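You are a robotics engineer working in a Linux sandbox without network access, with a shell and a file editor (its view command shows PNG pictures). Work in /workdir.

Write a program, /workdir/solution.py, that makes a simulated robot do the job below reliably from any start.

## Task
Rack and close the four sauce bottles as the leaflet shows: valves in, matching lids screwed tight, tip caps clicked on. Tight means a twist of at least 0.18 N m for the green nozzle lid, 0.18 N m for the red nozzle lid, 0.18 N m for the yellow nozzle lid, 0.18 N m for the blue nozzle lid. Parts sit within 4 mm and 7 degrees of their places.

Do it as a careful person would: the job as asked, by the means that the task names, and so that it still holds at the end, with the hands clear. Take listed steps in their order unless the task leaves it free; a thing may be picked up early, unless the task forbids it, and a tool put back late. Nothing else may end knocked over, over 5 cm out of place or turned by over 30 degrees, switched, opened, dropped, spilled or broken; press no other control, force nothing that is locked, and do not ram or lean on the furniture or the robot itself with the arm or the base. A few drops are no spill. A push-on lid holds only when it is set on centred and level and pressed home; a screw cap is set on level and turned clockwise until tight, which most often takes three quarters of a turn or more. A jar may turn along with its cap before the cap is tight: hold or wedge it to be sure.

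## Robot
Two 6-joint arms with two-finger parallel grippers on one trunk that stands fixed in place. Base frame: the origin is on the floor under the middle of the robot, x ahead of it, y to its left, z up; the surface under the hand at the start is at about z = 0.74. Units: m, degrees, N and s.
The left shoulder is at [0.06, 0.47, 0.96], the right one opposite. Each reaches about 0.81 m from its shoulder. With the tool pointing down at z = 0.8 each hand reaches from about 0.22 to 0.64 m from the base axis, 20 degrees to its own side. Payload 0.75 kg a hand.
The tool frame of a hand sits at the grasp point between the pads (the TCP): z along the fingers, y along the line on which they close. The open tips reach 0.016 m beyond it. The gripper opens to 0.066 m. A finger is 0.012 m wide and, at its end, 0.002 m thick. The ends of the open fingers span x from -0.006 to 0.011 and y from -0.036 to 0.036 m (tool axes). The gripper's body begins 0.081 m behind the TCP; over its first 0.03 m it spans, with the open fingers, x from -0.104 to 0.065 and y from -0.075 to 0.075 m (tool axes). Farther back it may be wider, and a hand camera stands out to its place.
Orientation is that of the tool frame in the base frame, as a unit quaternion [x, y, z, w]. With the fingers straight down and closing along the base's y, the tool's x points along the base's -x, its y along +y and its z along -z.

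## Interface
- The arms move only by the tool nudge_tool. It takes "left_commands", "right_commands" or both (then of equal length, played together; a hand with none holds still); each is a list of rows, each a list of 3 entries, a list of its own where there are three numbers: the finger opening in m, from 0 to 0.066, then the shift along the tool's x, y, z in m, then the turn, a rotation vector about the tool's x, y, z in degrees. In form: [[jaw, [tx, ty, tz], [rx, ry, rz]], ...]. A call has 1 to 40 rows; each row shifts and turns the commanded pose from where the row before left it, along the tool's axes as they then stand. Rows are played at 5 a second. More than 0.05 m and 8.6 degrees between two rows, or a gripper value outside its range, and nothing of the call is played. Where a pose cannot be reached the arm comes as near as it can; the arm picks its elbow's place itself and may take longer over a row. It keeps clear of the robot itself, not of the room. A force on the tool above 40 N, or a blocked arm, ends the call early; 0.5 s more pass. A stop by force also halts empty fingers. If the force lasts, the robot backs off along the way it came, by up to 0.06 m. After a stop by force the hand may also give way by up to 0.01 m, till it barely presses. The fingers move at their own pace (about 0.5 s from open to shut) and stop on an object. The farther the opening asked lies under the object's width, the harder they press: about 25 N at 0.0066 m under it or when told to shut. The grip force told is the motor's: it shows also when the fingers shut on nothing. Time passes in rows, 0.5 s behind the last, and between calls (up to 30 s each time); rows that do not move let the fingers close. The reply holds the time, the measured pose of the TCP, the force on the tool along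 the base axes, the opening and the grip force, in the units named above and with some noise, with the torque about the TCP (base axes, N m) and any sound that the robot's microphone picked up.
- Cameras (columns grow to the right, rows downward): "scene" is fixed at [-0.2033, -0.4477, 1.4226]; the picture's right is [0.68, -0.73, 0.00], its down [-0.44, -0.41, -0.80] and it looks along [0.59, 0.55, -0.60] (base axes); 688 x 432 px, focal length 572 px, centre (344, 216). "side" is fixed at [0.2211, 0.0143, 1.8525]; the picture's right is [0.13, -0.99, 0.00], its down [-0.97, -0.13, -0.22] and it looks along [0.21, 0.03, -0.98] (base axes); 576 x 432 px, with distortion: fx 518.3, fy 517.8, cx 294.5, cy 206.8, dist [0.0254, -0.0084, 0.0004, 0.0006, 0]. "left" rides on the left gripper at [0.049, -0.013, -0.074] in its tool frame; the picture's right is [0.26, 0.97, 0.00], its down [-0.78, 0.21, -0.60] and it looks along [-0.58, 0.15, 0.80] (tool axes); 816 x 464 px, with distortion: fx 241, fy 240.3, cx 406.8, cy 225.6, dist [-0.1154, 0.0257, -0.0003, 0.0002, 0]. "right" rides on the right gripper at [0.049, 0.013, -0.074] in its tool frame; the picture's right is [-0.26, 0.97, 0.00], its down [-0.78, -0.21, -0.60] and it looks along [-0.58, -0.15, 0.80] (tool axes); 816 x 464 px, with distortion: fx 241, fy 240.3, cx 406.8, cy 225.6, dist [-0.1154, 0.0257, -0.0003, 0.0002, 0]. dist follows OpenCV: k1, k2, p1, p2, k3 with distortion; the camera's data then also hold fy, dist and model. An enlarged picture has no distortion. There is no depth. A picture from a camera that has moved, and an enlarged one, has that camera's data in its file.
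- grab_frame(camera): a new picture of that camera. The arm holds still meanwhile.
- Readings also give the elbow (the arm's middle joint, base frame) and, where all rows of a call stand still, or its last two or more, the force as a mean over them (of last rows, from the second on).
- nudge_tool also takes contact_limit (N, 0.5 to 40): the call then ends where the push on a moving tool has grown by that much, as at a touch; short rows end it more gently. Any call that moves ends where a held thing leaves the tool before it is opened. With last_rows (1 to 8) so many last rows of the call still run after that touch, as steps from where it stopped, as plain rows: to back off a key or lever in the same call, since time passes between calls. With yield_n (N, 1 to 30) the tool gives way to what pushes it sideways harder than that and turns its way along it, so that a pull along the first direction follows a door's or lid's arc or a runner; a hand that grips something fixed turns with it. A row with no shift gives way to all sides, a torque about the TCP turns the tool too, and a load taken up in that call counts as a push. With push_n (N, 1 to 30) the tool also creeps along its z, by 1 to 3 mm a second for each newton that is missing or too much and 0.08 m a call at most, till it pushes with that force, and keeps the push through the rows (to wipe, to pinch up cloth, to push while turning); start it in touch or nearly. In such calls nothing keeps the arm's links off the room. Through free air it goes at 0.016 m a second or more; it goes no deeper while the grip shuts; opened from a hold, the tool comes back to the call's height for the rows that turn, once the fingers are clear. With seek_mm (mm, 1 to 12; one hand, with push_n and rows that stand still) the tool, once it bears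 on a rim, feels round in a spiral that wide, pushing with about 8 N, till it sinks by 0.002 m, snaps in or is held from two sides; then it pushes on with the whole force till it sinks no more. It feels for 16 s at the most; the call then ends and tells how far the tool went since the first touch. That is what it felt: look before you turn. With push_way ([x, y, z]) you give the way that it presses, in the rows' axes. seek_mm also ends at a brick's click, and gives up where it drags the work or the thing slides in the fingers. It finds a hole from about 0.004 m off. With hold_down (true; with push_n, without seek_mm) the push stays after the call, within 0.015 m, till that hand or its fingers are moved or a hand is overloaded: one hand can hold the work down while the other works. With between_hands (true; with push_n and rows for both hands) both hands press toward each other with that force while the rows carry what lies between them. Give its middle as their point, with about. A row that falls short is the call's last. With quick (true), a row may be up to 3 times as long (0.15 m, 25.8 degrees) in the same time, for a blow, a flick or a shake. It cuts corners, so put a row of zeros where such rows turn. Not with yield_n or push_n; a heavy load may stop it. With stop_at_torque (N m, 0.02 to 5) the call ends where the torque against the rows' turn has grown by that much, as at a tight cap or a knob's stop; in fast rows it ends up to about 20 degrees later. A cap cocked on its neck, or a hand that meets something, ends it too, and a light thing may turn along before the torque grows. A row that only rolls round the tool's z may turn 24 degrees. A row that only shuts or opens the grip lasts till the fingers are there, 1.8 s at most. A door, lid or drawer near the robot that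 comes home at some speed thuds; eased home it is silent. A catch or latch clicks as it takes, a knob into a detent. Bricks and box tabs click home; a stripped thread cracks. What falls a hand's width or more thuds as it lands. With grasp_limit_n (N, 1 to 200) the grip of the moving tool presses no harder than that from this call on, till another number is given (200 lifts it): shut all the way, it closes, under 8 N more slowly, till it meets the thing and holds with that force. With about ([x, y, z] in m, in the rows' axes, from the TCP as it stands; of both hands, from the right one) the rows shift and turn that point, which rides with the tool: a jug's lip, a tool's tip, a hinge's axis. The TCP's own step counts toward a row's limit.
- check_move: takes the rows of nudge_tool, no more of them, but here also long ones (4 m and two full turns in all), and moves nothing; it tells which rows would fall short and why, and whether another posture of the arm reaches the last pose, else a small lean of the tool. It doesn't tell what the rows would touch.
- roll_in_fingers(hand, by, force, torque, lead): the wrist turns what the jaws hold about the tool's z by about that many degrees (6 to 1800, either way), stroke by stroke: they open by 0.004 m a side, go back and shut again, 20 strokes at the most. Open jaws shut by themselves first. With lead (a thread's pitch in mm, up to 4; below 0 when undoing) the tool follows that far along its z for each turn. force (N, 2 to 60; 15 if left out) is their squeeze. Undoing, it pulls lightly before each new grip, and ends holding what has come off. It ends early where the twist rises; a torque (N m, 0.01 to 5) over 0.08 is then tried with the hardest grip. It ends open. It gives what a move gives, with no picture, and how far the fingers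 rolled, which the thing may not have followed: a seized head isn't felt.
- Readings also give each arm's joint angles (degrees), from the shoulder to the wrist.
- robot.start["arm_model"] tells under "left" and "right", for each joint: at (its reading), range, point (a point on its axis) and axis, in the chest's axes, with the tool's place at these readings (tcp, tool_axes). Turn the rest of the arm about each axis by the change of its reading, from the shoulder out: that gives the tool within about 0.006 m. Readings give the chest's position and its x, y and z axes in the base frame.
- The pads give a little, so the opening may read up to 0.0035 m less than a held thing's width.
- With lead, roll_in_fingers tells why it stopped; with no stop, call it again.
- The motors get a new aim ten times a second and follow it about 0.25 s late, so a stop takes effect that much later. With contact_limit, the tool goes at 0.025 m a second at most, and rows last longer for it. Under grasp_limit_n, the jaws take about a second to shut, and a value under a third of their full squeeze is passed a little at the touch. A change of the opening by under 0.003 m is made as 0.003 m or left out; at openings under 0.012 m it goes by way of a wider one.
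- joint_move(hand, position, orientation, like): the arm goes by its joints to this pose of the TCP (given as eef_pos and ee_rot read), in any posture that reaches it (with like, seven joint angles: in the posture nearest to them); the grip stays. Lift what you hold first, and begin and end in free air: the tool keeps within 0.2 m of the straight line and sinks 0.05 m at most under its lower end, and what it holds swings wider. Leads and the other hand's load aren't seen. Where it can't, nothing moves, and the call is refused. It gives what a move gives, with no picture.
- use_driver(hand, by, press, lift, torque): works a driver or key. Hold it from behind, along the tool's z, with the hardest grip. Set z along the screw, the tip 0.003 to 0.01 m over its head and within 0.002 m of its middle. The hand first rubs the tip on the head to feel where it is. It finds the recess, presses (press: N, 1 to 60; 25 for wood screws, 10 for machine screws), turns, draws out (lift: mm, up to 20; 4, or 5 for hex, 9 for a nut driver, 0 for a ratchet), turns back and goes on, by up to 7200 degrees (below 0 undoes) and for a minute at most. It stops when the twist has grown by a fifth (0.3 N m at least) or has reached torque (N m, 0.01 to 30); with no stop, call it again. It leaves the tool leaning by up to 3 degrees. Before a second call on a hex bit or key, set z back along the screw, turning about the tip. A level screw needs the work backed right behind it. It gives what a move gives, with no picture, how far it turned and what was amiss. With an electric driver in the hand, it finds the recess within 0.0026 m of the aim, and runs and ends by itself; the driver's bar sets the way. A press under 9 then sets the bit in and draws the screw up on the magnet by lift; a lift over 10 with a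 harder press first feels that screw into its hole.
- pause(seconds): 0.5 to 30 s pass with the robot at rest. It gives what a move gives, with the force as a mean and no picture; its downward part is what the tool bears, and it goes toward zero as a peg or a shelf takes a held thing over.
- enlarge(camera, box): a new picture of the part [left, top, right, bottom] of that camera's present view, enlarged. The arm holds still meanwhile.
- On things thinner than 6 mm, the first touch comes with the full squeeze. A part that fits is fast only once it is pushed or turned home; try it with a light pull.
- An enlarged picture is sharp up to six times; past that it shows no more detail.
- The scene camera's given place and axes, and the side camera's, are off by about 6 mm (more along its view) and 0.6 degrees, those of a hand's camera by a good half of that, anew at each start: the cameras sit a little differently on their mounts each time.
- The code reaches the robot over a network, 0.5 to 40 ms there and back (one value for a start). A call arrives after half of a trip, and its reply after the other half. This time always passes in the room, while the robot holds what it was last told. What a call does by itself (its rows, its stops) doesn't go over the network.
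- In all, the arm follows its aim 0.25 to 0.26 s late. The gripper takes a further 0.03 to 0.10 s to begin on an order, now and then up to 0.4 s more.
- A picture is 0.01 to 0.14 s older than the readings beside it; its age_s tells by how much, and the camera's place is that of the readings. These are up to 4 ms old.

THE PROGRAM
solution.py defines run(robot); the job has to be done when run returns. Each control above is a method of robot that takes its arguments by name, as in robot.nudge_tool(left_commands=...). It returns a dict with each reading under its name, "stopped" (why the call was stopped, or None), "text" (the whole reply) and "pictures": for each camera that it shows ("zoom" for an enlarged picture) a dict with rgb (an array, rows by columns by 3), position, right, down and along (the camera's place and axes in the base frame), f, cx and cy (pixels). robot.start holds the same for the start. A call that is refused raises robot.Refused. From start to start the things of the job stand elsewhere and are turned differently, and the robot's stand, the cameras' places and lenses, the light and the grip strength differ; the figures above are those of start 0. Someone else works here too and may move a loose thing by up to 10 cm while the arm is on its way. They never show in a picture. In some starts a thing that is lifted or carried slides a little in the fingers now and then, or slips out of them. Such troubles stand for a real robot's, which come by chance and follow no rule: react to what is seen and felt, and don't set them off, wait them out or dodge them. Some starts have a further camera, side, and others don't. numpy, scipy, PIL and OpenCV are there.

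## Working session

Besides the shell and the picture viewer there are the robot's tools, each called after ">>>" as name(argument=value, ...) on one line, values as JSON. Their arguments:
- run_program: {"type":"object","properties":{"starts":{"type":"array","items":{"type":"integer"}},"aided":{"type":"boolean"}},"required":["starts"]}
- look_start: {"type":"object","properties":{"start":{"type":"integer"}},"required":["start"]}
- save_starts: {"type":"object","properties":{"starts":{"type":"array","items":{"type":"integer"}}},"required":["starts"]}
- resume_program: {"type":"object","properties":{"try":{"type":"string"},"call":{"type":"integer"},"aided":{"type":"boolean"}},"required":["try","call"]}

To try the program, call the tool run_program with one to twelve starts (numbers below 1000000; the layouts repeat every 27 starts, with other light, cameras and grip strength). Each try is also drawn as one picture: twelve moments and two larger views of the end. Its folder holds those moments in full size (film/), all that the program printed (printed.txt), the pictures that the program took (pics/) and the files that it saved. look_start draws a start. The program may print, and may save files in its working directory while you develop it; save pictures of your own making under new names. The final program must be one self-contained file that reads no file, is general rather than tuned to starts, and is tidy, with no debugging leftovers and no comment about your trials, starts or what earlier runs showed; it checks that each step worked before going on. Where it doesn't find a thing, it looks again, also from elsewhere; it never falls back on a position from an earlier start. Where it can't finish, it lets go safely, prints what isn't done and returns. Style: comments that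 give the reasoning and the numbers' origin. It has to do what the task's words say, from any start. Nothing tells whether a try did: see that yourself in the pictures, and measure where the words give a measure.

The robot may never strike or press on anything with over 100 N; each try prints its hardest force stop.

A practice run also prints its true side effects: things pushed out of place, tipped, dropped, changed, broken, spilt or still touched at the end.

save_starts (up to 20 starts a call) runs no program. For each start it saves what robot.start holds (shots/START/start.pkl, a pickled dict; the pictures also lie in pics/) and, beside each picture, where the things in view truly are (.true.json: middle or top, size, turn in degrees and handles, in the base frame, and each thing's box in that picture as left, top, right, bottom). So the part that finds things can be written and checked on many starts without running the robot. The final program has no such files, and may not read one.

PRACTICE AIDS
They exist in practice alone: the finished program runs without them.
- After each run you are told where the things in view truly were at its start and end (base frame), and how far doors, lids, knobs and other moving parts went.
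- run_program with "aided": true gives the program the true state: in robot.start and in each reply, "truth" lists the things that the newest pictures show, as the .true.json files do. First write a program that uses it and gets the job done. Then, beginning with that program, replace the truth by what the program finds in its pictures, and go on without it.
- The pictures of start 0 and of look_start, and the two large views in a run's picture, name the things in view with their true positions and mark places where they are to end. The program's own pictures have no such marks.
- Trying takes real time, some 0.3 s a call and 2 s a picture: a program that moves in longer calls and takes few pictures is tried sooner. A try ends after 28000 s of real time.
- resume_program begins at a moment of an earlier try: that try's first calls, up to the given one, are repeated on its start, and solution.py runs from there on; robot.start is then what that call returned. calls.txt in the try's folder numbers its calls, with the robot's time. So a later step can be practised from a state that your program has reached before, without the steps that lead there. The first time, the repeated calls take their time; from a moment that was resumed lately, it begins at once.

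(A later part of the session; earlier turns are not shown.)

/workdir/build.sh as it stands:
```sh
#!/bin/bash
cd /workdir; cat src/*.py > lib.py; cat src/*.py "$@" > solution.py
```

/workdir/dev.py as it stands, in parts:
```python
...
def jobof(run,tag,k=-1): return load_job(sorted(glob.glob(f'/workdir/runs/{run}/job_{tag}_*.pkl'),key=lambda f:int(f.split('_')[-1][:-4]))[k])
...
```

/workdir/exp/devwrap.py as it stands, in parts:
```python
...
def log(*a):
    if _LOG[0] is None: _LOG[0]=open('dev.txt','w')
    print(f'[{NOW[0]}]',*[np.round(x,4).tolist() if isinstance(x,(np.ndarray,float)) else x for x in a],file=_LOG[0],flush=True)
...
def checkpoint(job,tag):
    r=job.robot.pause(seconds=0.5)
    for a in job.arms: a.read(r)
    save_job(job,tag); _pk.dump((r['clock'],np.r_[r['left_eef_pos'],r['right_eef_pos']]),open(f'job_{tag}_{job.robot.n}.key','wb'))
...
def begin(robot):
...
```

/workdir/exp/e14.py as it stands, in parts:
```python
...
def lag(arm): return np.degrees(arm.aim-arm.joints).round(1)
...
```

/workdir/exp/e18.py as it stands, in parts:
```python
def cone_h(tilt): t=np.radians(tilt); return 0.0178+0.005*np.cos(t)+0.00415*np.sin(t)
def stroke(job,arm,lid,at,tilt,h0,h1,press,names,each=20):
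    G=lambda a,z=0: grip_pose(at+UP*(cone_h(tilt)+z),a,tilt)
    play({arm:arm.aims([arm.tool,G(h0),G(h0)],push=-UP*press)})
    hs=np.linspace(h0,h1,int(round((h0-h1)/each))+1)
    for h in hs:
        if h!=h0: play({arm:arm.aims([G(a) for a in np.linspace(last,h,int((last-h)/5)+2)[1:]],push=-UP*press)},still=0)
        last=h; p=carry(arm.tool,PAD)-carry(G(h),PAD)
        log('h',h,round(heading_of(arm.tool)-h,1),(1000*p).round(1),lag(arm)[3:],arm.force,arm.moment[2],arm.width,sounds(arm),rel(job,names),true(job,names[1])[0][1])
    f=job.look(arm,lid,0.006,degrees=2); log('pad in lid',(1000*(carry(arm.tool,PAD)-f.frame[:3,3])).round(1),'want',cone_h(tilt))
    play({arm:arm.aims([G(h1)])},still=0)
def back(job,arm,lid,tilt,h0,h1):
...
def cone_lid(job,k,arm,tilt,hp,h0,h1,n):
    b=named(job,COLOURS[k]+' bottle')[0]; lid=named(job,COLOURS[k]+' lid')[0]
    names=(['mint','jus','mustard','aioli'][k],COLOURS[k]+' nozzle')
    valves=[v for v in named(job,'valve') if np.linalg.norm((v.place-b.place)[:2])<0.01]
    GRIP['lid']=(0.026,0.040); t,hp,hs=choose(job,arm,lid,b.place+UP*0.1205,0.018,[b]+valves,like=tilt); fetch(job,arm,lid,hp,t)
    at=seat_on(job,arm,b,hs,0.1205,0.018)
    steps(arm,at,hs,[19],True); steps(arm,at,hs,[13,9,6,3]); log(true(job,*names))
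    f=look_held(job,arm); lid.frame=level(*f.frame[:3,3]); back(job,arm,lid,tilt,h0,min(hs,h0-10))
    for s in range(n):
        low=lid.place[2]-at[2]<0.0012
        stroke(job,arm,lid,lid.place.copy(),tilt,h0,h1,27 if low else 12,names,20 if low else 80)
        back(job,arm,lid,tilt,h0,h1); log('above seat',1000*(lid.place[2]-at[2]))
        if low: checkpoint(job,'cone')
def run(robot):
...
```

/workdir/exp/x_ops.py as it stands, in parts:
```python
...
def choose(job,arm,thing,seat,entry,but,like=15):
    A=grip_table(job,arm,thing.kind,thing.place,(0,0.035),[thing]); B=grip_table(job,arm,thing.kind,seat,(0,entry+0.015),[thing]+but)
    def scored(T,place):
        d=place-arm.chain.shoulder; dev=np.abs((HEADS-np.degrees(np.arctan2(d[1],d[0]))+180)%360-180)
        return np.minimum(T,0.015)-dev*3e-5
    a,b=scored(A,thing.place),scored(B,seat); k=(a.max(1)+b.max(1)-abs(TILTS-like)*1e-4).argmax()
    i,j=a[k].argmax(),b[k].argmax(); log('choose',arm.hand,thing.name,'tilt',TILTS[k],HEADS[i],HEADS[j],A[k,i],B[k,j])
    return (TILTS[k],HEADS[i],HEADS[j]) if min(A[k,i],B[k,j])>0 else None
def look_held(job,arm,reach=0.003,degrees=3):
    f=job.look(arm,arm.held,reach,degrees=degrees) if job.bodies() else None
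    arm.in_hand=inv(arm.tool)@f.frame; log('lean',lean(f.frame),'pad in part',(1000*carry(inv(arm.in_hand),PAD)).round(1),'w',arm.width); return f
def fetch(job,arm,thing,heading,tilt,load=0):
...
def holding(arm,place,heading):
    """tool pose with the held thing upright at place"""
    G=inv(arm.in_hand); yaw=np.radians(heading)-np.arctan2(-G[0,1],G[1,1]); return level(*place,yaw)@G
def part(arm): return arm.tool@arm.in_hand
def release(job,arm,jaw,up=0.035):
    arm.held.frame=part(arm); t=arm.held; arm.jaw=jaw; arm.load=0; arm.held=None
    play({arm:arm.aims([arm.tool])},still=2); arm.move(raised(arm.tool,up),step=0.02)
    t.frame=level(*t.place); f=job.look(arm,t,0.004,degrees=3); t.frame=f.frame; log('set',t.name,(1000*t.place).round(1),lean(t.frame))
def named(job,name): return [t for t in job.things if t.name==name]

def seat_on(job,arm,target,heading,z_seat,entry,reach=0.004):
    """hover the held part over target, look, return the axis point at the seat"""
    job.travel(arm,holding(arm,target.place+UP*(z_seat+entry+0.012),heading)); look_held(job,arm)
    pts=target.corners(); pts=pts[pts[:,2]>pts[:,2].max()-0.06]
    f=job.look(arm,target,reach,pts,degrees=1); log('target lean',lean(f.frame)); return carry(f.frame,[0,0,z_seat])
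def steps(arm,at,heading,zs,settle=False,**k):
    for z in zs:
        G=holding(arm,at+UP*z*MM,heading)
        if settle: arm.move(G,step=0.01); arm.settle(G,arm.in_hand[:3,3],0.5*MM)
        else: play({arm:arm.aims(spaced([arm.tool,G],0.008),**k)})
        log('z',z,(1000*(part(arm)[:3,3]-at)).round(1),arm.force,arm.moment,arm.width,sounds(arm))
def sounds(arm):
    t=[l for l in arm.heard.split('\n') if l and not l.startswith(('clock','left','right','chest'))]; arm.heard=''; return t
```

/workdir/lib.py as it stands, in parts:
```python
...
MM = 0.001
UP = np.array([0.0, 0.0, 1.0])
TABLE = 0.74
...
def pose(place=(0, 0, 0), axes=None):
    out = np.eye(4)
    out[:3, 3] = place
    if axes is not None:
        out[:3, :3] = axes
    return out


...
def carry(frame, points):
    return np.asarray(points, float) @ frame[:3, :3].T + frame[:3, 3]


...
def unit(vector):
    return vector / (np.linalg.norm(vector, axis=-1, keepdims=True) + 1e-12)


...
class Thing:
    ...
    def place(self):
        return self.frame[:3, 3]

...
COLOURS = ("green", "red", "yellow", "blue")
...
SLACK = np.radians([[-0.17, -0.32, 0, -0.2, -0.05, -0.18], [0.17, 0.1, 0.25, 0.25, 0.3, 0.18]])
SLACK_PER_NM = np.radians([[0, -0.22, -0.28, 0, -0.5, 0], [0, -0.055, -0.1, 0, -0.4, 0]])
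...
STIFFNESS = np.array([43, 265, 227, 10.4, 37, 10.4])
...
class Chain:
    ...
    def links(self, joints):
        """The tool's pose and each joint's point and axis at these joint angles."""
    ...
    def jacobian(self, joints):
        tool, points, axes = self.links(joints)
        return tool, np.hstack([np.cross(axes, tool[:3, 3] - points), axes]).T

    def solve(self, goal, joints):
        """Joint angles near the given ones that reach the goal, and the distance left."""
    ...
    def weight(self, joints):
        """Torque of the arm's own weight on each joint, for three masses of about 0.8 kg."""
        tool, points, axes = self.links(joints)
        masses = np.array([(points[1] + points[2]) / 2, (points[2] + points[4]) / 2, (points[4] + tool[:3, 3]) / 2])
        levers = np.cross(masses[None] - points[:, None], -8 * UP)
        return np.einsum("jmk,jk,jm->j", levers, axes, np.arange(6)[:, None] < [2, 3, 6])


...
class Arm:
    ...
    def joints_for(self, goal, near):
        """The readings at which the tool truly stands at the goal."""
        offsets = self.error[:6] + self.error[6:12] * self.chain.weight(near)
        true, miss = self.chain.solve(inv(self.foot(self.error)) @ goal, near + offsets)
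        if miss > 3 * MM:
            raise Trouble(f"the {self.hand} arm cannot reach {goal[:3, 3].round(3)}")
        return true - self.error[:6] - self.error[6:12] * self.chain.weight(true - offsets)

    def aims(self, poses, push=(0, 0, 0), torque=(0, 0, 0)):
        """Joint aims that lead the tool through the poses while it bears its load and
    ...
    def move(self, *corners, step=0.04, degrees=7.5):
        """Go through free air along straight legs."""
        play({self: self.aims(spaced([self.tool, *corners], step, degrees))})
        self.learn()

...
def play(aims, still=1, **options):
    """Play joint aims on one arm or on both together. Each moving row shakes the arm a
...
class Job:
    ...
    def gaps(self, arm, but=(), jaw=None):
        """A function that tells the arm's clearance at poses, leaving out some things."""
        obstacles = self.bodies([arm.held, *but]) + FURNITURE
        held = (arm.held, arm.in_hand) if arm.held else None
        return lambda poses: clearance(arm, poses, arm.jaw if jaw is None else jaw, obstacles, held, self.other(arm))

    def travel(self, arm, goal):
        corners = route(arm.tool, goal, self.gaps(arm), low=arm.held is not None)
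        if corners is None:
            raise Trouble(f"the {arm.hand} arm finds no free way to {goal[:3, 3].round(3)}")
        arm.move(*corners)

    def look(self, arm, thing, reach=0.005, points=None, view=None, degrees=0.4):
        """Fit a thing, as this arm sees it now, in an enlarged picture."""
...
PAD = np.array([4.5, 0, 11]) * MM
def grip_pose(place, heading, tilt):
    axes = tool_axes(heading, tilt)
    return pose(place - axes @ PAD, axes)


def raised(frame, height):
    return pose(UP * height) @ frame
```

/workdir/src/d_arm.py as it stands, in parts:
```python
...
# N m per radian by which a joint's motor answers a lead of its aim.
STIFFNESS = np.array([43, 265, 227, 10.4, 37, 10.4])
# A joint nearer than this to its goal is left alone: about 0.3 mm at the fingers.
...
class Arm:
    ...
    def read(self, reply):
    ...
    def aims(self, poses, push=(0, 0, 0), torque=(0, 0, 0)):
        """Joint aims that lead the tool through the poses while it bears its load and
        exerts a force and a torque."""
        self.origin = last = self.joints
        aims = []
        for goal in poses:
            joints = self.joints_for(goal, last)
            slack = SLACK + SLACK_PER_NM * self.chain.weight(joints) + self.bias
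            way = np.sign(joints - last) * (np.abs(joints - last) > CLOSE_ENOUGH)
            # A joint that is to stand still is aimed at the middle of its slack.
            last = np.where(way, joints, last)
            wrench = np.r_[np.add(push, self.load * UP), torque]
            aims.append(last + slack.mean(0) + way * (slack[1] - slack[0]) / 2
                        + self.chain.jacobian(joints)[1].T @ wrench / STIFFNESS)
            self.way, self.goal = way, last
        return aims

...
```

```bash
cd /workdir
cat > exp/e19.py <<'E'
def run(robot):
    try:
        job=begin(robot); arm=job.arms[0]; D=[]; arm.jaw=0.012
        for h,t in ((-60,0),(-60,45),(-100,40),(-15,40)):
            G=grip_pose(np.array([0.30,0.14,TABLE+0.0065]),h,t); job.travel(arm,raised(G,0.03)); arm.move(raised(G,0.002),step=0.01)
            base=arm.aims([G])[0]; base=arm.aims([G])[0]; slack=SLACK+SLACK_PER_NM*arm.chain.weight(arm.joints); base=arm.goal+slack.mean(0); B=arm.chain.links(base)[0]
            out=unit((G[:3,3]-arm.chain.shoulder)*[1,1,0]); side=np.cross(UP,out)
            for d in [(0,0,3),(0,0,9),(0,0,15),(0,0,21),(4,0,21),(-4,0,21),(0,0,21),(0,10,21),(0,-10,21),(0,0,21),(0,0,15),(0,0,9),(0,0,3),(0,0,-4)]:
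                aim=arm.chain.solve(pose((out*d[0]+side*d[1]-UP*d[2])*MM)@B,base)[0]
                play({arm:[arm.aim+(aim-arm.aim)*s for s in (0.33,0.67,1)]},still=3)
                D.append((h,t,d,arm.aim.copy(),arm.joints.copy(),arm.force,arm.moment,arm.tool)); log(h,t,d,(1000*(carry(arm.tool,PAD)-carry(G,PAD))).round(1),lag(arm),arm.force,arm.moment)
            arm.move(raised(G,0.04))
        _pk.dump(D,open('stiff.pkl','wb'))
    except Exception: print(_tb.format_exc())
E
./build.sh exp/devwrap.py exp/x_ops.py exp/e14.py exp/e19.py
```

```text
(no output)
```

>>> resume_program(try="017_start1", call=311)

```text
start 1: the program ran to its end; ended at 446 s after 7 calls; force stops 1, the hardest at 41 N; side effects: none; picture: runs/026_start1/film.png
truly, at the start (base frame, m): black bottle plate middle [0.338, 0.052, 0.745], turned -90.0 degrees; mint sauce bottle middle [0.488, 0.364, 0.807], turned -161.0 degrees; drip valve middle [0.371, 0.283, 0.751], turned -92.0 degrees; red wine jus bottle middle [0.236, 0.098, 0.807], turned -56.0 degrees; drip valve middle [0.379, 0.36, 0.751], turned -144.0 degrees; mustard bottle middle [0.619, 0.333, 0.807], turned -135.0 degrees; drip valve middle [0.491, -0.298, 0.751], turned -51.0 degrees; aioli bottle middle [0.236, 0.431, 0.807], turned -91.0 degrees; drip valve middle [0.254, -0.326, 0.751], turned -179.0 degrees; green nozzle lid middle [0.685, -0.261, 0.767], turned -124.0 degrees; green tip cap middle [0.224, -0.157, 0.75], turned -104.0 degrees; red nozzle lid middle [0.421, -0.198, 0.767], turned -116.0 degrees; red tip cap middle [0.268, -0.087, 0.75], turned -58.0 degrees; yellow nozzle lid middle [0.384, -0.281, 0.767], turned -67.0 degrees; yellow tip cap middle [0.275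, -0.214, 0.75], turned -12.0 degrees; blue nozzle lid middle [0.514, -0.216, 0.767], turned 0.0 degrees
truly, at the end (base frame, m): black bottle plate middle [0.464, 0.034, 0.797], turned -90.0 degrees; mint sauce bottle middle [0.464, 0.142, 0.817], turned 171.0 degrees; drip valve middle [0.464, 0.142, 0.886], turned -51.0 degrees; red wine jus bottle middle [0.464, 0.07, 0.817], turned -36.0 degrees; drip valve middle [0.464, 0.07, 0.886], turned -114.0 degrees; mustard bottle middle [0.464, -0.003, 0.817], turned -175.0 degrees; drip valve middle [0.464, -0.003, 0.886], turned -21.0 degrees; aioli bottle middle [0.463, -0.074, 0.817], turned -31.0 degrees; drip valve middle [0.463, -0.074, 0.886], turned 101.0 degrees; green nozzle lid middle [0.685, -0.261, 0.767], turned -124.0 degrees; green tip cap middle [0.224, -0.157, 0.75], turned -104.0 degrees; red nozzle lid middle [0.421, -0.198, 0.767], turned -116.0 degrees; red tip cap middle [0.268, -0.087, 0.75], turned -58.0 degrees; yellow nozzle lid middle [0.384, -0.281, 0.767], turned -67.0 degrees; yellow tip cap middle [0.275, -0.214, 0.75], turned -12.0 degrees; blue nozzle lid middle [0.514, -0.216, 0.767], turned 0.0 degrees
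Traceback (most recent call last):
  File "solution.py", line 1525, in run
    play({arm:[arm.aim+(aim-arm.aim)*s for s in (0.33,0.67,1)]},still=3)
    ~~~~^^^^^^^^^^^^^^^^^^^^^^^^^^^^^^^^^^^^^^^^^^^^^^^^^^^^^^^^^^^^^^^^
  File "solution.py", line 796, in play
    raise Trouble(f"a move was stopped: {reply['stopped']}")
<run_path>.Trouble: a move was stopped: stopped in row 4 (left hand): the force on the tool passed its limit at 41 N (the readings are from after the stop); the commanded pose is now the measured one
```

```bash
cd /workdir && cut -c1-260 runs/026_start1/dev.txt | sed "s/'//g; s/, / /g"
```

```text
[311] resumed /workdir/runs/017_start1/job_valves_311.pkl
[314] -60 0 (0 0 3) [0.2 -0.8 0.6] [0.0 -0.7 0.0 -0.3 -0.7 0.4] [-4.62 6.55 2.54] [-0.08 -0.06 0.03]
[315] -60 0 (0 0 9) [0.4 -1.0 -0.1] [-0.0 -0.0 0.1 -0.1 -1.5 0.2] [-5.75 8.82 14.51] [0.0 0.15 0.04]
[316] -60 0 (0 0 15) [0.6 -1.1 -0.2] [0.0 0.8 0.2 -0.0 -2.4 0.2] [-11.84 17.49 29.47] [0.0 0.24 -0.02]
```

```bash
cd /workdir && cat > exp/e19.py <<'E'
def run(robot):
    global STIFFNESS
    STIFFNESS=np.array([70,265,227,30,100,9.]); D=[]
    try:
        job=begin(robot); arm=job.arms[0];  arm.jaw=0.012
        for h,t in ((-60,0),(-60,45),(-100,40),(-15,40)):
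            G=grip_pose(np.array([0.30,0.14,TABLE+0.0065]),h,t); job.travel(arm,raised(G,0.03)); arm.move(raised(G,0.002),step=0.01); arm.move(raised(G,-0.003),step=0.01); G=arm.tool
            out=unit((G[:3,3]-arm.chain.shoulder)*[1,1,0]); side=np.cross(UP,out)
            for d in [(0,0,4),(0,0,10),(0,0,16),(0,0,22),(5,0,22),(-5,0,22),(0,0,22),(0,5,22),(0,-5,22),(0,0,22),(0,0,16),(0,0,10),(0,0,4),(0,0,0)]:
                arm.aims([G]); slack=SLACK+SLACK_PER_NM*arm.chain.weight(arm.joints); q=arm.joints_for(G,arm.joints)
                aim=q+slack.mean(0)+arm.chain.jacobian(q)[1][:3].T@(out*d[0]+side*d[1]-UP*d[2])/STIFFNESS
                play({arm:[arm.aim+(aim-arm.aim)*s for s in (0.33,0.67,1)]},still=3)
                D.append((h,t,d,arm.aim-arm.joints-slack.mean(0),arm.joints.copy(),arm.force,arm.moment,arm.tool)); log(h,t,d,(1000*(carry(arm.tool,PAD)-carry(G,PAD))).round(1),np.degrees(D[-1][3]).round(1),np.round([arm.force@out,arm.force@side,arm.force[2]],1),arm.moment)
            arm.move(raised(G,0.04))
    except Exception: print(_tb.format_exc())
    _pk.dump(D,open('stiff.pkl','wb'))
E
./build.sh exp/devwrap.py exp/x_ops.py exp/e14.py exp/e19.py
```

```text
(no output)
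```

>>> resume_program(try="017_start1", call=311)

```text
start 1: the program ran to its end; ended at 466 s after 18 calls; force stops 0; side effects: none; picture: runs/027_start1/film.png
truly, at the start (base frame, m): black bottle plate middle [0.338, 0.052, 0.745], turned -90.0 degrees; mint sauce bottle middle [0.488, 0.364, 0.807], turned -161.0 degrees; drip valve middle [0.371, 0.283, 0.751], turned -92.0 degrees; red wine jus bottle middle [0.236, 0.098, 0.807], turned -56.0 degrees; drip valve middle [0.379, 0.36, 0.751], turned -144.0 degrees; mustard bottle middle [0.619, 0.333, 0.807], turned -135.0 degrees; drip valve middle [0.491, -0.298, 0.751], turned -51.0 degrees; aioli bottle middle [0.236, 0.431, 0.807], turned -91.0 degrees; drip valve middle [0.254, -0.326, 0.751], turned -179.0 degrees; green nozzle lid middle [0.685, -0.261, 0.767], turned -124.0 degrees; green tip cap middle [0.224, -0.157, 0.75], turned -104.0 degrees; red nozzle lid middle [0.421, -0.198, 0.767], turned -116.0 degrees; red tip cap middle [0.268, -0.087, 0.75], turned -58.0 degrees; yellow nozzle lid middle [0.384, -0.281, 0.767], turned -67.0 degrees; yellow tip cap middle [0.275, -0.214, 0.75], turned -12.0 degrees; blue nozzle lid middle [0.514, -0.216, 0.767], turned 0.0 degrees
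truly, at the end (base frame, m): black bottle plate middle [0.464, 0.034, 0.797], turned -90.0 degrees; mint sauce bottle middle [0.464, 0.142, 0.817], turned 171.0 degrees; drip valve middle [0.464, 0.142, 0.886], turned -51.0 degrees; red wine jus bottle middle [0.464, 0.07, 0.817], turned -36.0 degrees; drip valve middle [0.464, 0.07, 0.886], turned -114.0 degrees; mustard bottle middle [0.464, -0.003, 0.817], turned -175.0 degrees; drip valve middle [0.464, -0.003, 0.886], turned -21.0 degrees; aioli bottle middle [0.463, -0.074, 0.817], turned -31.0 degrees; drip valve middle [0.463, -0.074, 0.886], turned 101.0 degrees; green nozzle lid middle [0.685, -0.261, 0.767], turned -124.0 degrees; green tip cap middle [0.224, -0.157, 0.75], turned -104.0 degrees; red nozzle lid middle [0.421, -0.198, 0.767], turned -116.0 degrees; red tip cap middle [0.268, -0.087, 0.75], turned -58.0 degrees; yellow nozzle lid middle [0.384, -0.281, 0.767], turned -67.0 degrees; yellow tip cap middle [0.275, -0.214, 0.75], turned -12.0 degrees; blue nozzle lid middle [0.514, -0.216, 0.767], turned 0.0 degrees
Traceback (most recent call last):
  File "solution.py", line 1522, in run
    G=grip_pose(np.array([0.30,0.14,TABLE+0.0065]),h,t); job.travel(arm,raised(G,0.03)); arm.move(raised(G,0.002),step=0.01); arm.move(raised(G,-0.003),step=0.01); G=arm.tool
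                                                         ~~~~~~~~~~^^^^^^^^^^^^^^^^^^^^
  File "solution.py", line 1322, in travel
    raise Trouble(f"the {arm.hand} arm finds no free way to {goal[:3, 3].round(3)}")
<run_path>.Trouble: the left arm finds no free way to [0.298 0.144 0.787]
```

```bash
cd /workdir && cut -c1-260 runs/027_start1/dev.txt | sed "s/'//g; s/, / /g"
```

```text
[311] resumed /workdir/runs/017_start1/job_valves_311.pkl
[315] -60 0 (0 0 4) [-0.5 0.3 0.0] [0.0 0.3 0.4 -0.2 -0.4 0.1] [-5.4 0.1 1.6] [-0.22 -0.1 0.04]
[316] -60 0 (0 0 10) [-0.4 0.3 0.0] [0.0 0.8 0.7 -0.3 -0.4 0.1] [-5.1 0.3 8.0] [-0.21 -0.1 -0.02]
[317] -60 0 (0 0 16) [-0.4 0.3 -0.1] [0.0 1.3 1.0 -0.3 -0.4 0.1] [0.5 0.1 14.0] [0.08 0.12 -0.05]
[318] -60 0 (0 0 22) [-0.4 0.4 -0.1] [-0.1 1.9 1.3 0.1 -0.4 -0.3] [-0.5 0.3 20.0] [-0.19 0.1 -0.01]
[319] -60 0 (5 0 22) [-0.3 0.3 -0.1] [-0.1 1.6 0.8 0.1 -1.0 -0.3] [-9.6 0.5 20.1] [-0.23 -0.03 -0.05]
[320] -60 0 (-5 0 22) [-0.3 0.4 -0.1] [-0.1 2.1 1.8 0.0 0.2 -0.3] [8.5 0.2 23.3] [0.03 0.26 -0.02]
[321] -60 0 (0 0 22) [-0.3 0.4 -0.1] [0.1 1.9 1.3 -0.3 -0.4 0.1] [1.9 0.3 19.7] [0.0 0.1 -0.04]
[322] -60 0 (0 5 22) [-0.1 0.6 -0.2] [-1.7 1.9 1.3 -1.2 -0.4 -0.3] [-2.1 -5.3 19.4] [-0.39 0.03 0.09]
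[323] -60 0 (0 -5 22) [-0.8 0.4 0.2] [1.7 1.9 1.2 1.0 -0.4 0.0] [0.0 5.8 23.9] [0.12 0.06 -0.16]
[324] -60 0 (0 0 22) [-0.3 0.6 0.1] [0.0 1.9 1.3 -0.2 -0.5 -0.1] [0.2 0.3 20.2] [-0.09 0.13 -0.01]
[325] -60 0 (0 0 16) [-0.4 0.5 0.1] [0.0 1.3 1.1 -0.2 -0.6 -0.0] [-3.9 0.2 14.7] [-0.22 -0.14 -0.09]
[326] -60 0 (0 0 10) [-0.4 0.5 0.2] [0.0 0.8 0.8 -0.2 -0.6 -0.0] [-4.6 -0.0 8.5] [-0.22 -0.14 -0.03]
[327] -60 0 (0 0 4) [-0.4 0.5 0.2] [0.0 0.2 0.5 -0.1 -0.6 -0.0] [-1.9 -0.1 3.0] [-0.05 0.04 0.04]
[328] -60 0 (0 0 0) [-0.5 0.4 0.2] [-0.1 -0.1 0.2 0.1 -0.5 -0.3] [-3.5 0.0 0.3] [0.02 0.1 0.07]
```

```bash
cd /workdir && sed -i 's/arm=job.arms\[0\];  arm.jaw/arm=job.arms[1];  arm.jaw/; s/((-60,0),(-60,45),(-100,40),(-15,40))/((65,45),(105,45),(25,45))/; s/\[0.30,0.14,TABLE/[0.335,0.06,TABLE/' exp/e19.py && ./build.sh exp/devwrap.py exp/x_ops.py exp/e14.py exp/e19.py && cat > t34.py <<'E'
from dev import *
job=jobof('017_start1','valves'); arm=job.arms[1]; arm.jaw=0.012
for x,y in ((0.335,0.06),(0.33,0.1),(0.34,0.0),(0.35,-0.05),(0.55,-0.1),(0.6,-0.15)):
  print(x,y,[job.gaps(arm)(np.array([raised(grip_pose(np.array([x,y,TABLE+0.0065]),h,t),z) for z in(0.01,0.03)])).min().round(3) for h,t in ((65,45),(105,45),(25,45),(45,45),(85,45))])
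E
python3 t34.py
```

```text
0.335 0.06 [np.float64(-1.0), np.float64(0.007), np.float64(0.011), np.float64(-1.0), np.float64(0.011)]
0.33 0.1 [np.float64(-1.0), np.float64(0.011), np.float64(0.011), np.float64(0.011), np.float64(0.011)]
0.34 0.0 [np.float64(-1.0), np.float64(0.002), np.float64(0.011), np.float64(-1.0), np.float64(0.011)]
0.35 -0.05 [np.float64(-1.0), np.float64(0.001), np.float64(0.011), np.float64(-1.0), np.float64(0.011)]
0.55 -0.1 [np.float64(-0.013), np.float64(-0.007), np.float64(-1.0), np.float64(-1.0), np.float64(-0.011)]
0.6 -0.15 [np.float64(-0.007), np.float64(-1.0), np.float64(-1.0), np.float64(-1.0), np.float64(-0.007)]
```

```bash
cd /workdir && sed -i 's/((65,45),(105,45),(25,45))/((105,45),(25,45),(65,25))/; s/\[0.335,0.06,TABLE/[0.33,0.1,TABLE/' exp/e19.py && ./build.sh exp/devwrap.py exp/x_ops.py exp/e14.py exp/e19.py
```

```text
(no output)
```

>>> resume_program(try="017_start1", call=311)

```text
start 1: the program ran to its end; ended at 467 s after 18 calls; force stops 0; side effects: none; picture: runs/028_start1/film.png
truly, at the start (base frame, m): black bottle plate middle [0.338, 0.052, 0.745], turned -90.0 degrees; mint sauce bottle middle [0.488, 0.364, 0.807], turned -161.0 degrees; drip valve middle [0.371, 0.283, 0.751], turned -92.0 degrees; red wine jus bottle middle [0.236, 0.098, 0.807], turned -56.0 degrees; drip valve middle [0.379, 0.36, 0.751], turned -144.0 degrees; mustard bottle middle [0.619, 0.333, 0.807], turned -135.0 degrees; drip valve middle [0.491, -0.298, 0.751], turned -51.0 degrees; aioli bottle middle [0.236, 0.431, 0.807], turned -91.0 degrees; drip valve middle [0.254, -0.326, 0.751], turned -179.0 degrees; green nozzle lid middle [0.685, -0.261, 0.767], turned -124.0 degrees; green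 tip cap middle [0.224, -0.157, 0.75], turned -104.0 degrees; red nozzle lid middle [0.421, -0.198, 0.767], turned -116.0 degrees; red tip cap middle [0.268, -0.087, 0.75], turned -58.0 degrees; yellow nozzle lid middle [0.384, -0.281, 0.767], turned -67.0 degrees; yellow tip cap middle [0.275, -0.214, 0.75], turned -12.0 degrees; blue nozzle lid middle [0.514, -0.216, 0.767], turned 0.0 degrees
truly, at the end (base frame, m): black bottle plate middle [0.464, 0.034, 0.797], turned -90.0 degrees; mint sauce bottle middle [0.464, 0.142, 0.817], turned 171.0 degrees; drip valve middle [0.464, 0.142, 0.886], turned -51.0 degrees; red wine jus bottle middle [0.464, 0.07, 0.817], turned -36.0 degrees; drip valve middle [0.464, 0.07, 0.886], turned -114.0 degrees; mustard bottle middle [0.464, -0.003, 0.817], turned -175.0 degrees; drip valve middle [0.464, -0.003, 0.886], turned -21.0 degrees; aioli bottle middle [0.463, -0.074, 0.817], turned -31.0 degrees; drip valve middle [0.463, -0.074, 0.886], turned 101.0 degrees; green nozzle lid middle [0.685, -0.261, 0.767], turned -124.0 degrees; green tip cap middle [0.224, -0.157, 0.75], turned -104.0 degrees; red nozzle lid middle [0.421, -0.198, 0.767], turned -116.0 degrees; red tip cap middle [0.268, -0.087, 0.75], turned -58.0 degrees; yellow nozzle lid middle [0.384, -0.281, 0.767], turned -67.0 degrees; yellow tip cap middle [0.275, -0.214, 0.75], turned -12.0 degrees; blue nozzle lid middle [0.514, -0.216, 0.767], turned 0.0 degrees
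Traceback (most recent call last):
  File "solution.py", line 1522, in run
    G=grip_pose(np.array([0.33,0.1,TABLE+0.0065]),h,t); job.travel(arm,raised(G,0.03)); arm.move(raised(G,0.002),step=0.01); arm.move(raised(G,-0.003),step=0.01); G=arm.tool
                                                        ~~~~~~~~~~^^^^^^^^^^^^^^^^^^^^
  File "solution.py", line 1322, in travel
    raise Trouble(f"the {arm.hand} arm finds no free way to {goal[:3, 3].round(3)}")
<run_path>.Trouble: the right arm finds no free way to [0.326 0.098 0.787]
```

```bash
cd /workdir && cut -c1-260 runs/028_start1/dev.txt | sed "s/'//g; s/, / /g"
```

```text
[311] resumed /workdir/runs/017_start1/job_valves_311.pkl
[315] 105 45 (0 0 4) [-0.3 -0.0 0.1] [-0.1 0.6 0.4 -0.1 -0.1 -0.3] [2.8 0.6 2.3] [0.13 0.07 -0.06]
[316] 105 45 (0 0 10) [-0.3 -0.1 0.2] [-0.1 1.4 1.0 -1.0 -0.2 0.2] [4.3 0.1 7.8] [0.12 0.32 0.06]
[317] 105 45 (0 0 16) [-0.3 -0.1 0.3] [-0.2 2.3 1.5 -1.2 -0.0 -0.6] [3.2 0.8 14.0] [0.17 0.01 -0.22]
[318] 105 45 (0 0 22) [-0.3 -0.2 0.3] [-0.2 3.1 2.0 -2.1 -0.0 -0.6] [6.6 0.6 19.6] [0.14 0.28 -0.02]
[319] 105 45 (5 0 22) [-0.1 -0.1 0.3] [-0.3 2.8 1.9 -0.5 -0.5 -1.4] [-5.2 2.7 20.6] [0.21 0.07 -0.25]
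[320] 105 45 (-5 0 22) [-0.4 -0.3 0.4] [-0.2 3.3 2.5 -2.5 0.2 -0.5] [18.5 -1.4 21.1] [0.07 0.23 0.18]
[321] 105 45 (0 0 22) [-0.2 -0.2 0.3] [-0.3 3.1 2.1 -1.6 -0.1 -0.6] [9.0 -0.4 20.5] [0.03 0.23 0.23]
[322] 105 45 (0 5 22) [-0.4 -0.5 0.2] [2.3 3.2 2.0 -1.4 0.5 -0.2] [8.0 -5.7 20.0] [-0.05 0.04 0.12]
[323] 105 45 (0 -5 22) [-0.1 0.1 0.5] [-2.8 3.0 2.0 -2.3 -0.4 -0.4] [9.0 5.0 20.1] [0.2 0.36 0.21]
[324] 105 45 (0 0 22) [-0.3 -0.3 0.3] [-0.3 3.1 2.0 -1.7 0.1 -0.8] [2.2 1.7 20.1] [0.23 0.14 -0.14]
[325] 105 45 (0 0 16) [-0.3 -0.1 0.3] [-0.3 2.3 1.5 -0.8 0.1 -0.7] [-0.7 2.1 15.5] [0.2 0.02 -0.26]
[326] 105 45 (0 0 10) [-0.4 -0.0 0.2] [-0.2 1.4 1.2 0.3 -0.1 -0.9] [1.1 1.0 8.0] [0.15 -0.01 -0.17]
[327] 105 45 (0 0 4) [-0.4 0.1 0.5] [-0.1 0.6 0.5 0.3 -0.1 -0.0] [0.4 0.4 2.4] [-0.04 -0.17 -0.06]
[328] 105 45 (0 0 0) [-0.4 0.7 1.0] [-0.1 0.1 0.2 0.6 -0.1 -0.2] [-0.4 0.2 -0.5] [-0.04 -0.11 -0.05]
```

```bash
cd /workdir
python3 - <<'E'
s=open('src/d_arm.py').read()
s=s.replace("STIFFNESS = np.array([43, 265, 227, 10.4, 37, 10.4])","STIFFNESS = np.array([70, 265, 227, 30, 100, 9])")
s=s.replace("""        for goal in poses:
            joints = self.joints_for(goal, last)""","""        for goal, push in zip(poses, np.broadcast_to(push, (len(poses), 3))):
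            joints = self.joints_for(goal, last)""")
open('src/d_arm.py','w').write(s)
s=open('exp/e18.py').read()
s=s.replace("play({arm:arm.aims([arm.tool,G(h0),G(h0)],push=-UP*press)})","n=int(press/3); play({arm:arm.aims([arm.tool]*n,push=-np.outer(np.linspace(3,press,n),UP))})")
s=s.replace("    play({arm:arm.aims([G(h1)])},still=0)","    play({arm:arm.aims([arm.tool]*n,push=-np.outer(np.linspace(press,1,n),UP))},still=0)")
s=s.replace("np.cos(t)+0.00415*np.sin(t)","np.cos(t)+0.00415*np.sin(t)+0.0015")
s=s.replace("low=lid.place[2]-at[2]<0.0012","low=lid.place[2]-at[2]<0.0015")
s=s.replace("        if low: checkpoint(job,'cone')","        job.at=at; checkpoint(job,'cone')")
open('exp/e18.py','w').write(s)
E
./build.sh exp/devwrap.py exp/x_ops.py exp/e14.py exp/e15.py exp/e18.py
```

```text
(no output)
```

>>> resume_program(try="017_start1", call=311, aided=true)

```text
start 1: the program ran to its end; ended at 630 s after 134 calls; force stops 0; side effects: sauces lid3 is still touched; picture: runs/029_start1/film.png
truly, at the start (base frame, m): black bottle plate middle [0.338, 0.052, 0.745], turned -90.0 degrees; mint sauce bottle middle [0.488, 0.364, 0.807], turned -161.0 degrees; drip valve middle [0.371, 0.283, 0.751], turned -92.0 degrees; red wine jus bottle middle [0.236, 0.098, 0.807], turned -56.0 degrees; drip valve middle [0.379, 0.36, 0.751], turned -144.0 degrees; mustard bottle middle [0.619, 0.333, 0.807], turned -135.0 degrees; drip valve middle [0.491, -0.298, 0.751], turned -51.0 degrees; aioli bottle middle [0.236, 0.431, 0.807], turned -91.0 degrees; drip valve middle [0.254, -0.326, 0.751], turned -179.0 degrees; green nozzle lid middle [0.685, -0.261, 0.767], turned -124.0 degrees; green tip cap middle [0.224, -0.157,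 0.75], turned -104.0 degrees; red nozzle lid middle [0.421, -0.198, 0.767], turned -116.0 degrees; red tip cap middle [0.268, -0.087, 0.75], turned -58.0 degrees; yellow nozzle lid middle [0.384, -0.281, 0.767], turned -67.0 degrees; yellow tip cap middle [0.275, -0.214, 0.75], turned -12.0 degrees; blue nozzle lid middle [0.514, -0.216, 0.767], turned 0.0 degrees
truly, at the end (base frame, m): black bottle plate middle [0.464, 0.035, 0.797], turned -90.0 degrees; mint sauce bottle middle [0.464, 0.142, 0.817], turned 171.0 degrees; drip valve middle [0.464, 0.142, 0.886], turned -51.0 degrees; red wine jus bottle middle [0.464, 0.07, 0.817], turned -36.0 degrees; drip valve middle [0.464, 0.07, 0.886], turned -114.0 degrees; mustard bottle middle [0.464, -0.002, 0.817], turned -174.0 degrees; drip valve middle [0.464, -0.002, 0.886], turned -21.0 degrees; aioli bottle middle [0.464, -0.071, 0.817], turned 94.0 degrees; drip valve middle [0.464, -0.072, 0.886], turned -133.0 degrees; green nozzle lid middle [0.685, -0.261, 0.767], turned -124.0 degrees; green tip cap middle [0.224, -0.157, 0.75], turned -104.0 degrees; red nozzle lid middle [0.421, -0.198, 0.767], turned -116.0 degrees; red tip cap middle [0.268, -0.087, 0.75], turned -58.0 degrees; yellow nozzle lid middle [0.384, -0.281, 0.767], turned -67.0 degrees; yellow tip cap middle [0.275, -0.214, 0.75], turned -12.0 degrees; blue nozzle lid middle [0.463, -0.071, 0.898], turned -105.0 degrees
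```

```bash
cd /workdir && cut -c1-260 runs/029_start1/dev.txt | sed "s/'//g; s/, / /g" | grep -v "look\|checkp\|down\|above" | tail -n +14
```

```text
[326] z 6 [0.4 0.1 6.6] [-1.9 -1.6 3.5] [-0.08 0.06 -0.12] 0.024 []
[327] z 3 [1.8 1.1 6.5] [1.6 2.3 6.4] [-0.17 0.13 -0.16] 0.0239 []
[327] [(ai 0.817 -31.0) (bl 0.904 -40.0)]
[328] lean 1.1845 pad in part [-0.3 -0.6 26.6] w 0.0239
[331] lid [467.2 -69.9 877.2] 0.3764
[333] shut [1.7 0.1 0.4] 0.024
[334] h 100.0 -0.7 [1.8 -0.4 0.4] [-1.6 -0.1 -0.5] [0.1 1.1 12.1] -0.12 0.024 [] (-29.0 -10.0) 0.904
[335] h 20.0 -0.0 [0.7 -0.4 -0.6] [0.9 1.0 0.4] [-0.7 -3.6 13.7] 0.1 0.0239 [] (-30.0 -88.0) 0.903
[336] pad in lid [-1.0 -0.3 26.4] want 0.0258
[340] lid [468.7 -68.9 875.9] 0.3496
[342] shut [-0.5 0.2 0.6] 0.0244
[344] h 100.0 -0.1 [-0.5 -0.4 0.5] [-1.6 0.1 -0.3] [6.7 5.0 13.5] 0.06 0.0242 [] (-31.0 -88.0) 0.903
[345] h 20.0 -0.2 [0.3 -0.4 -0.5] [0.5 0.5 0.7] [-2.6 -5.1 14.1] 0.09 0.0242 [] (-32.0 -168.0) 0.902
[346] pad in lid [0.2 -0.0 26.2] want 0.0258
[350] lid [468.4 -68.7 875.3] 0.311
[352] shut [0.7 -0.0 0.4] 0.0246
[354] h 100.0 -0.5 [0.5 -0.5 0.5] [-1.4 -0.1 -0.7] [-3.9 -1.8 12.0] -0.16 0.0246 [] (-32.0 -168.0) 0.902
[355] h 20.0 -0.3 [-0.5 -0.1 -0.6] [0.6 0.5 0.4] [-3.8 -6.9 15.6] 0.07 0.0242 [] (-32.0 112.0) 0.901
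[356] pad in lid [-1.1 -0.4 26.6] want 0.0258
[360] lid [468.4 -68.2 874.3] 0.3622
[362] shut [0.2 0.3 -0.1] 0.0245
[364] h 100.0 -0.3 [0.0 -0.1 0.0] [-1.7 0.1 -0.4] [6.2 3.5 12.7] 0.09 0.0245 [] (-33.0 112.0) 0.901
[365] h 20.0 -0.4 [1.0 -0.3 -1.0] [0.5 0.6 0.4] [-3.2 -5.0 14.6] 0.13 0.0242 [] (-33.0 33.0) 0.9
[366] pad in lid [0.3 0.1 25.8] want 0.0258
[370] lid [468.5 -67.7 873.4] 0.3554
[372] shut [0.3 -0.1 -0.1] 0.0242
[374] h 100.0 0.3 [0.0 -0.6 -0.3] [-1.4 -0.0 -0.4] [0.7 0.5 13.2] 0.07 0.0242 [] (-33.0 32.0) 0.9
[375] h 20.0 -0.3 [-0.0 -0.6 -0.9] [0.6 0.6 0.4] [-4.5 -6.9 15.5] 0.1 0.0241 [] (-34.0 -48.0) 0.899
[376] pad in lid [0.0 -0.1 25.9] want 0.0258
[380] lid [468.7 -67.6 872.8] 0.3427
[382] shut [-0.4 0.7 -0.5] 0.0253
[384] h 100.0 0.1 [-0.6 0.5 -0.5] [-1.6 0.0 -0.6] [0.0 0.2 14.2] 0.12 0.0253 [] (-34.0 -49.0) 0.899
[385] h 20.0 -0.7 [0.8 -0.3 -1.3] [0.4 0.4 0.2] [-2.5 -4.7 13.8] 0.08 0.025 [] (-35.0 -130.0) 0.898
[386] pad in lid [1.1 0.4 25.8] want 0.0258
[390] lid [468.1 -67.9 871.8] 0.3705
[392] shut [0.3 1.0 -0.1] 0.025
[394] h 100.0 -0.4 [0.1 0.6 -0.0] [-3.4 0.5 -0.9] [4.6 4.6 31.1] -0.07 0.025 [] (-35.0 -131.0) 0.898
[395] h 80.0 1.3 [-1.0 -1.3 0.2] [-2.1 0.3 0.1] [10.3 8.6 26.2] 0.12 0.025 [] (-36.0 -148.0) 0.898
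[396] h 60.0 0.9 [-0.6 -1.6 -0.3] [-1.1 1.1 0.6] [10.7 7.8 24.3] 0.05 0.0248 [] (-36.0 -168.0) 0.898
[397] h 40.0 -0.3 [-0.6 -2.2 -0.5] [0.5 1.9 -0.1] [-5.4 -7.3 27.9] 0.03 0.0248 [] (-36.0 172.0) 0.898
[398] h 20.0 -0.6 [0.9 -4.0 -1.3] [1.4 1.1 1.1] [-3.5 -9.5 29.5] 0.29 0.0242 [] (-43.0 164.0) 0.897
[399] pad in lid [-0.2 -0.1 25.4] want 0.0258
[403] lid [468.4 -70.6 870.9] 0.3844
[405] shut [0.4 2.4 0.1] 0.0242
[407] h 100.0 0.1 [0.4 1.8 0.0] [-3.3 0.6 -0.5] [9.4 7.6 31.8] 0.02 0.0242 [] (-45.0 164.0) 0.897
[408] h 80.0 2.8 [-1.9 0.1 0.4] [-2.0 0.4 1.8] [12.0 10.5 24.8] 0.35 0.0244 [] (-60.0 163.0) 0.898
[409] h 60.0 2.4 [-0.8 -0.0 0.1] [-1.0 0.7 2.3] [13.2 10.8 22.1] 0.39 0.0244 [] (-80.0 163.0) 0.898
[410] h 40.0 0.8 [-0.3 -0.0 -0.1] [0.7 1.6 1.1] [-2.9 -6.2 28.5] 0.4 0.0247 [] (-100.0 163.0) 0.898
[411] h 20.0 0.2 [-0.0 -0.6 -0.4] [1.3 0.9 2.0] [1.2 -2.8 28.2] 0.36 0.0248 [] (-119.0 162.0) 0.897
[412] pad in lid [1.1 0.6 25.3] want 0.0258
[416] lid [466.9 -70.2 871.0] 0.3168
[418] shut [1.5 -0.0 0.6] 0.0242
[420] h 100.0 -0.5 [2.0 -0.8 0.6] [-3.4 0.7 -0.4] [5.7 4.5 32.2] 0.03 0.0242 [] (-118.0 162.0) 0.897
[421] h 80.0 1.5 [0.9 -3.8 0.3] [-1.8 0.7 0.8] [10.5 6.7 25.8] 0.36 0.0239 [] (-129.0 162.0) 0.897
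[422] h 60.0 1.3 [-0.1 -3.6 0.3] [-1.0 1.2 1.4] [8.7 4.6 25.2] 0.35 0.024 [] (-149.0 162.0) 0.897
[423] h 40.0 -0.3 [0.3 -2.9 -0.1] [0.7 1.7 0.0] [-7.0 -10.9 29.6] 0.26 0.0242 [] (-169.0 161.0) 0.897
[424] h 20.0 -0.5 [-1.4 -2.6 -0.4] [1.8 0.8 0.7] [-7.7 -11.3 32.1] 0.29 0.0239 [] (175.0 162.0) 0.897
[425] pad in lid [-3.8 -1.4 25.5] want 0.0258
[429] lid [468.7 -69.7 871.1] 0.4434
[431] shut [-0.8 1.9 0.3] 0.0245
[433] h 100.0 0.2 [-1.0 1.3 0.2] [-3.5 0.4 -0.3] [3.6 5.1 30.5] -0.02 0.0245 [] (171.0 161.0) 0.897
[434] h 80.0 1.8 [-1.9 -0.2 0.3] [-2.1 1.0 0.9] [11.4 8.7 25.3] 0.3 0.0246 [] (153.0 161.0) 0.898
[435] h 60.0 2.1 [-1.1 -0.3 0.0] [-1.0 1.0 2.0] [13.1 8.3 24.2] 0.47 0.0246 [] (133.0 161.0) 0.897
[436] h 40.0 0.6 [0.3 -0.7 -0.3] [0.6 2.2 1.0] [-2.6 -4.1 28.3] 0.39 0.0248 [] (113.0 161.0) 0.897
[437] h 20.0 -0.1 [-0.5 -1.6 -0.6] [1.4 0.7 1.6] [-3.3 -8.3 29.5] 0.35 0.0248 [] (93.0 160.0) 0.897
[438] pad in lid [1.2 0.6 25.4] want 0.0258
[442] lid [466.3 -68.6 871.0] 0.3507
[444] shut [0.9 1.0 0.6] 0.0247
```

```bash
cd /workdir
ls runs/029_start1/*.key | tail -1; cat > exp/e20.py <<'E'
def cap_step(job,k,arm,like=25):
    lid=named(job,COLOURS[k]+' lid')[0]; cap=named(job,COLOURS[k]+' cap')[0]; names=(COLOURS[k]+' nozzle',COLOURS[k]+' tip')
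    t,hp,hs=choose(job,arm,cap,lid.place+UP*0.037,0.017,[lid],like=like); fetch(job,arm,cap,hp,t)
    at=seat_on(job,arm,lid,hs,0.037,0.016)
    steps(arm,at,hs,[19],True); look_held(job,arm); job.look(arm,lid,0.003)
    for z in [15,12,9,6,3,0]:
        steps(arm,at,hs,[z]); log([(t['name'][:6],t['centre']) for t in job.robot.truth if any(n in t['name'] for n in names)])
        if part(arm)[2,3]-at[2]>z*MM+0.0025: break
    look_held(job,arm)
    for f in (4,7,10,13,16,19,22,25):
        p=at.copy(); p[2]=part(arm)[2,3]
        play({arm:arm.aims([holding(arm,p,hs)]*2,push=-UP*f)}); log(f,(1000*(part(arm)[:3,3]-at)).round(1),arm.force,arm.width,sounds(arm),[(t['name'][:6],t['centre']) for t in job.robot.truth if any(n in t['name'] for n in names)])
    look_held(job,arm)
    play({arm:arm.aims([arm.tool]*6,push=-np.outer(np.linspace(22,0,6),UP))})
    release(job,arm,0.03); log('off',1000*(cap.place-lid.place)); job.look(arm,lid,0.003)
def run(robot):
    try:
        job=begin(robot); arm=job.arms[1]; arm.jaw=0.04; play({arm:arm.aims([arm.tool])}); arm.move(raised(arm.tool,0.06)); checkpoint(job,'lid')
        cap_step(job,3,arm)
    except Exception: print(_tb.format_exc())
E
./build.sh exp/devwrap.py exp/x_ops.py exp/e14.py exp/e20.py
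```

```text
runs/029_start1/job_cone_445.key
```

>>> resume_program(try="029_start1", call=445, aided=true)

```text
start 1: the program ran to its end; ended at 680 s after 47 calls; force stops 0; side effects: none; picture: runs/030_start1/film.png
truly, at the start (base frame, m): black bottle plate middle [0.338, 0.052, 0.745], turned -90.0 degrees; mint sauce bottle middle [0.488, 0.364, 0.807], turned -161.0 degrees; drip valve middle [0.371, 0.283, 0.751], turned -92.0 degrees; red wine jus bottle middle [0.236, 0.098, 0.807], turned -56.0 degrees; drip valve middle [0.379, 0.36, 0.751], turned -144.0 degrees; mustard bottle middle [0.619, 0.333, 0.807], turned -135.0 degrees; drip valve middle [0.491, -0.298, 0.751], turned -51.0 degrees; aioli bottle middle [0.236, 0.431, 0.807], turned -91.0 degrees; drip valve middle [0.254, -0.326, 0.751], turned -179.0 degrees; green nozzle lid middle [0.685, -0.261, 0.767], turned -124.0 degrees; green tip cap middle [0.224, -0.157, 0.75], turned -104.0 degrees; red nozzle lid middle [0.421, -0.198, 0.767], turned -116.0 degrees; red tip cap middle [0.268, -0.087, 0.75], turned -58.0 degrees; yellow nozzle lid middle [0.384, -0.281, 0.767], turned -67.0 degrees; yellow tip cap middle [0.275, -0.214, 0.75], turned -12.0 degrees; blue nozzle lid middle [0.514, -0.216, 0.767], turned 0.0 degrees
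truly, at the end (base frame, m): black bottle plate middle [0.464, 0.035, 0.797], turned -90.0 degrees; mint sauce bottle middle [0.464, 0.142, 0.817], turned 171.0 degrees; drip valve middle [0.464, 0.142, 0.886], turned -51.0 degrees; red wine jus bottle middle [0.464, 0.07, 0.817], turned -36.0 degrees; drip valve middle [0.464, 0.07, 0.886], turned -114.0 degrees; mustard bottle middle [0.464, -0.002, 0.817], turned -174.0 degrees; drip valve middle [0.464, -0.002, 0.886], turned -21.0 degrees; aioli bottle middle [0.464, -0.072, 0.817], turned 94.0 degrees; drip valve middle [0.465, -0.072, 0.886], turned -132.0 degrees; green nozzle lid middle [0.685, -0.261, 0.767], turned -124.0 degrees; green tip cap middle [0.224, -0.157, 0.75], turned -104.0 degrees; red nozzle lid middle [0.421, -0.198, 0.767], turned -116.0 degrees; red tip cap middle [0.268, -0.087, 0.75], turned -58.0 degrees; yellow nozzle lid middle [0.384, -0.281, 0.767], turned -67.0 degrees; yellow tip cap middle [0.275, -0.214, 0.75], turned -12.0 degrees; blue nozzle lid middle [0.464, -0.072, 0.897], turned -105.0 degrees
```

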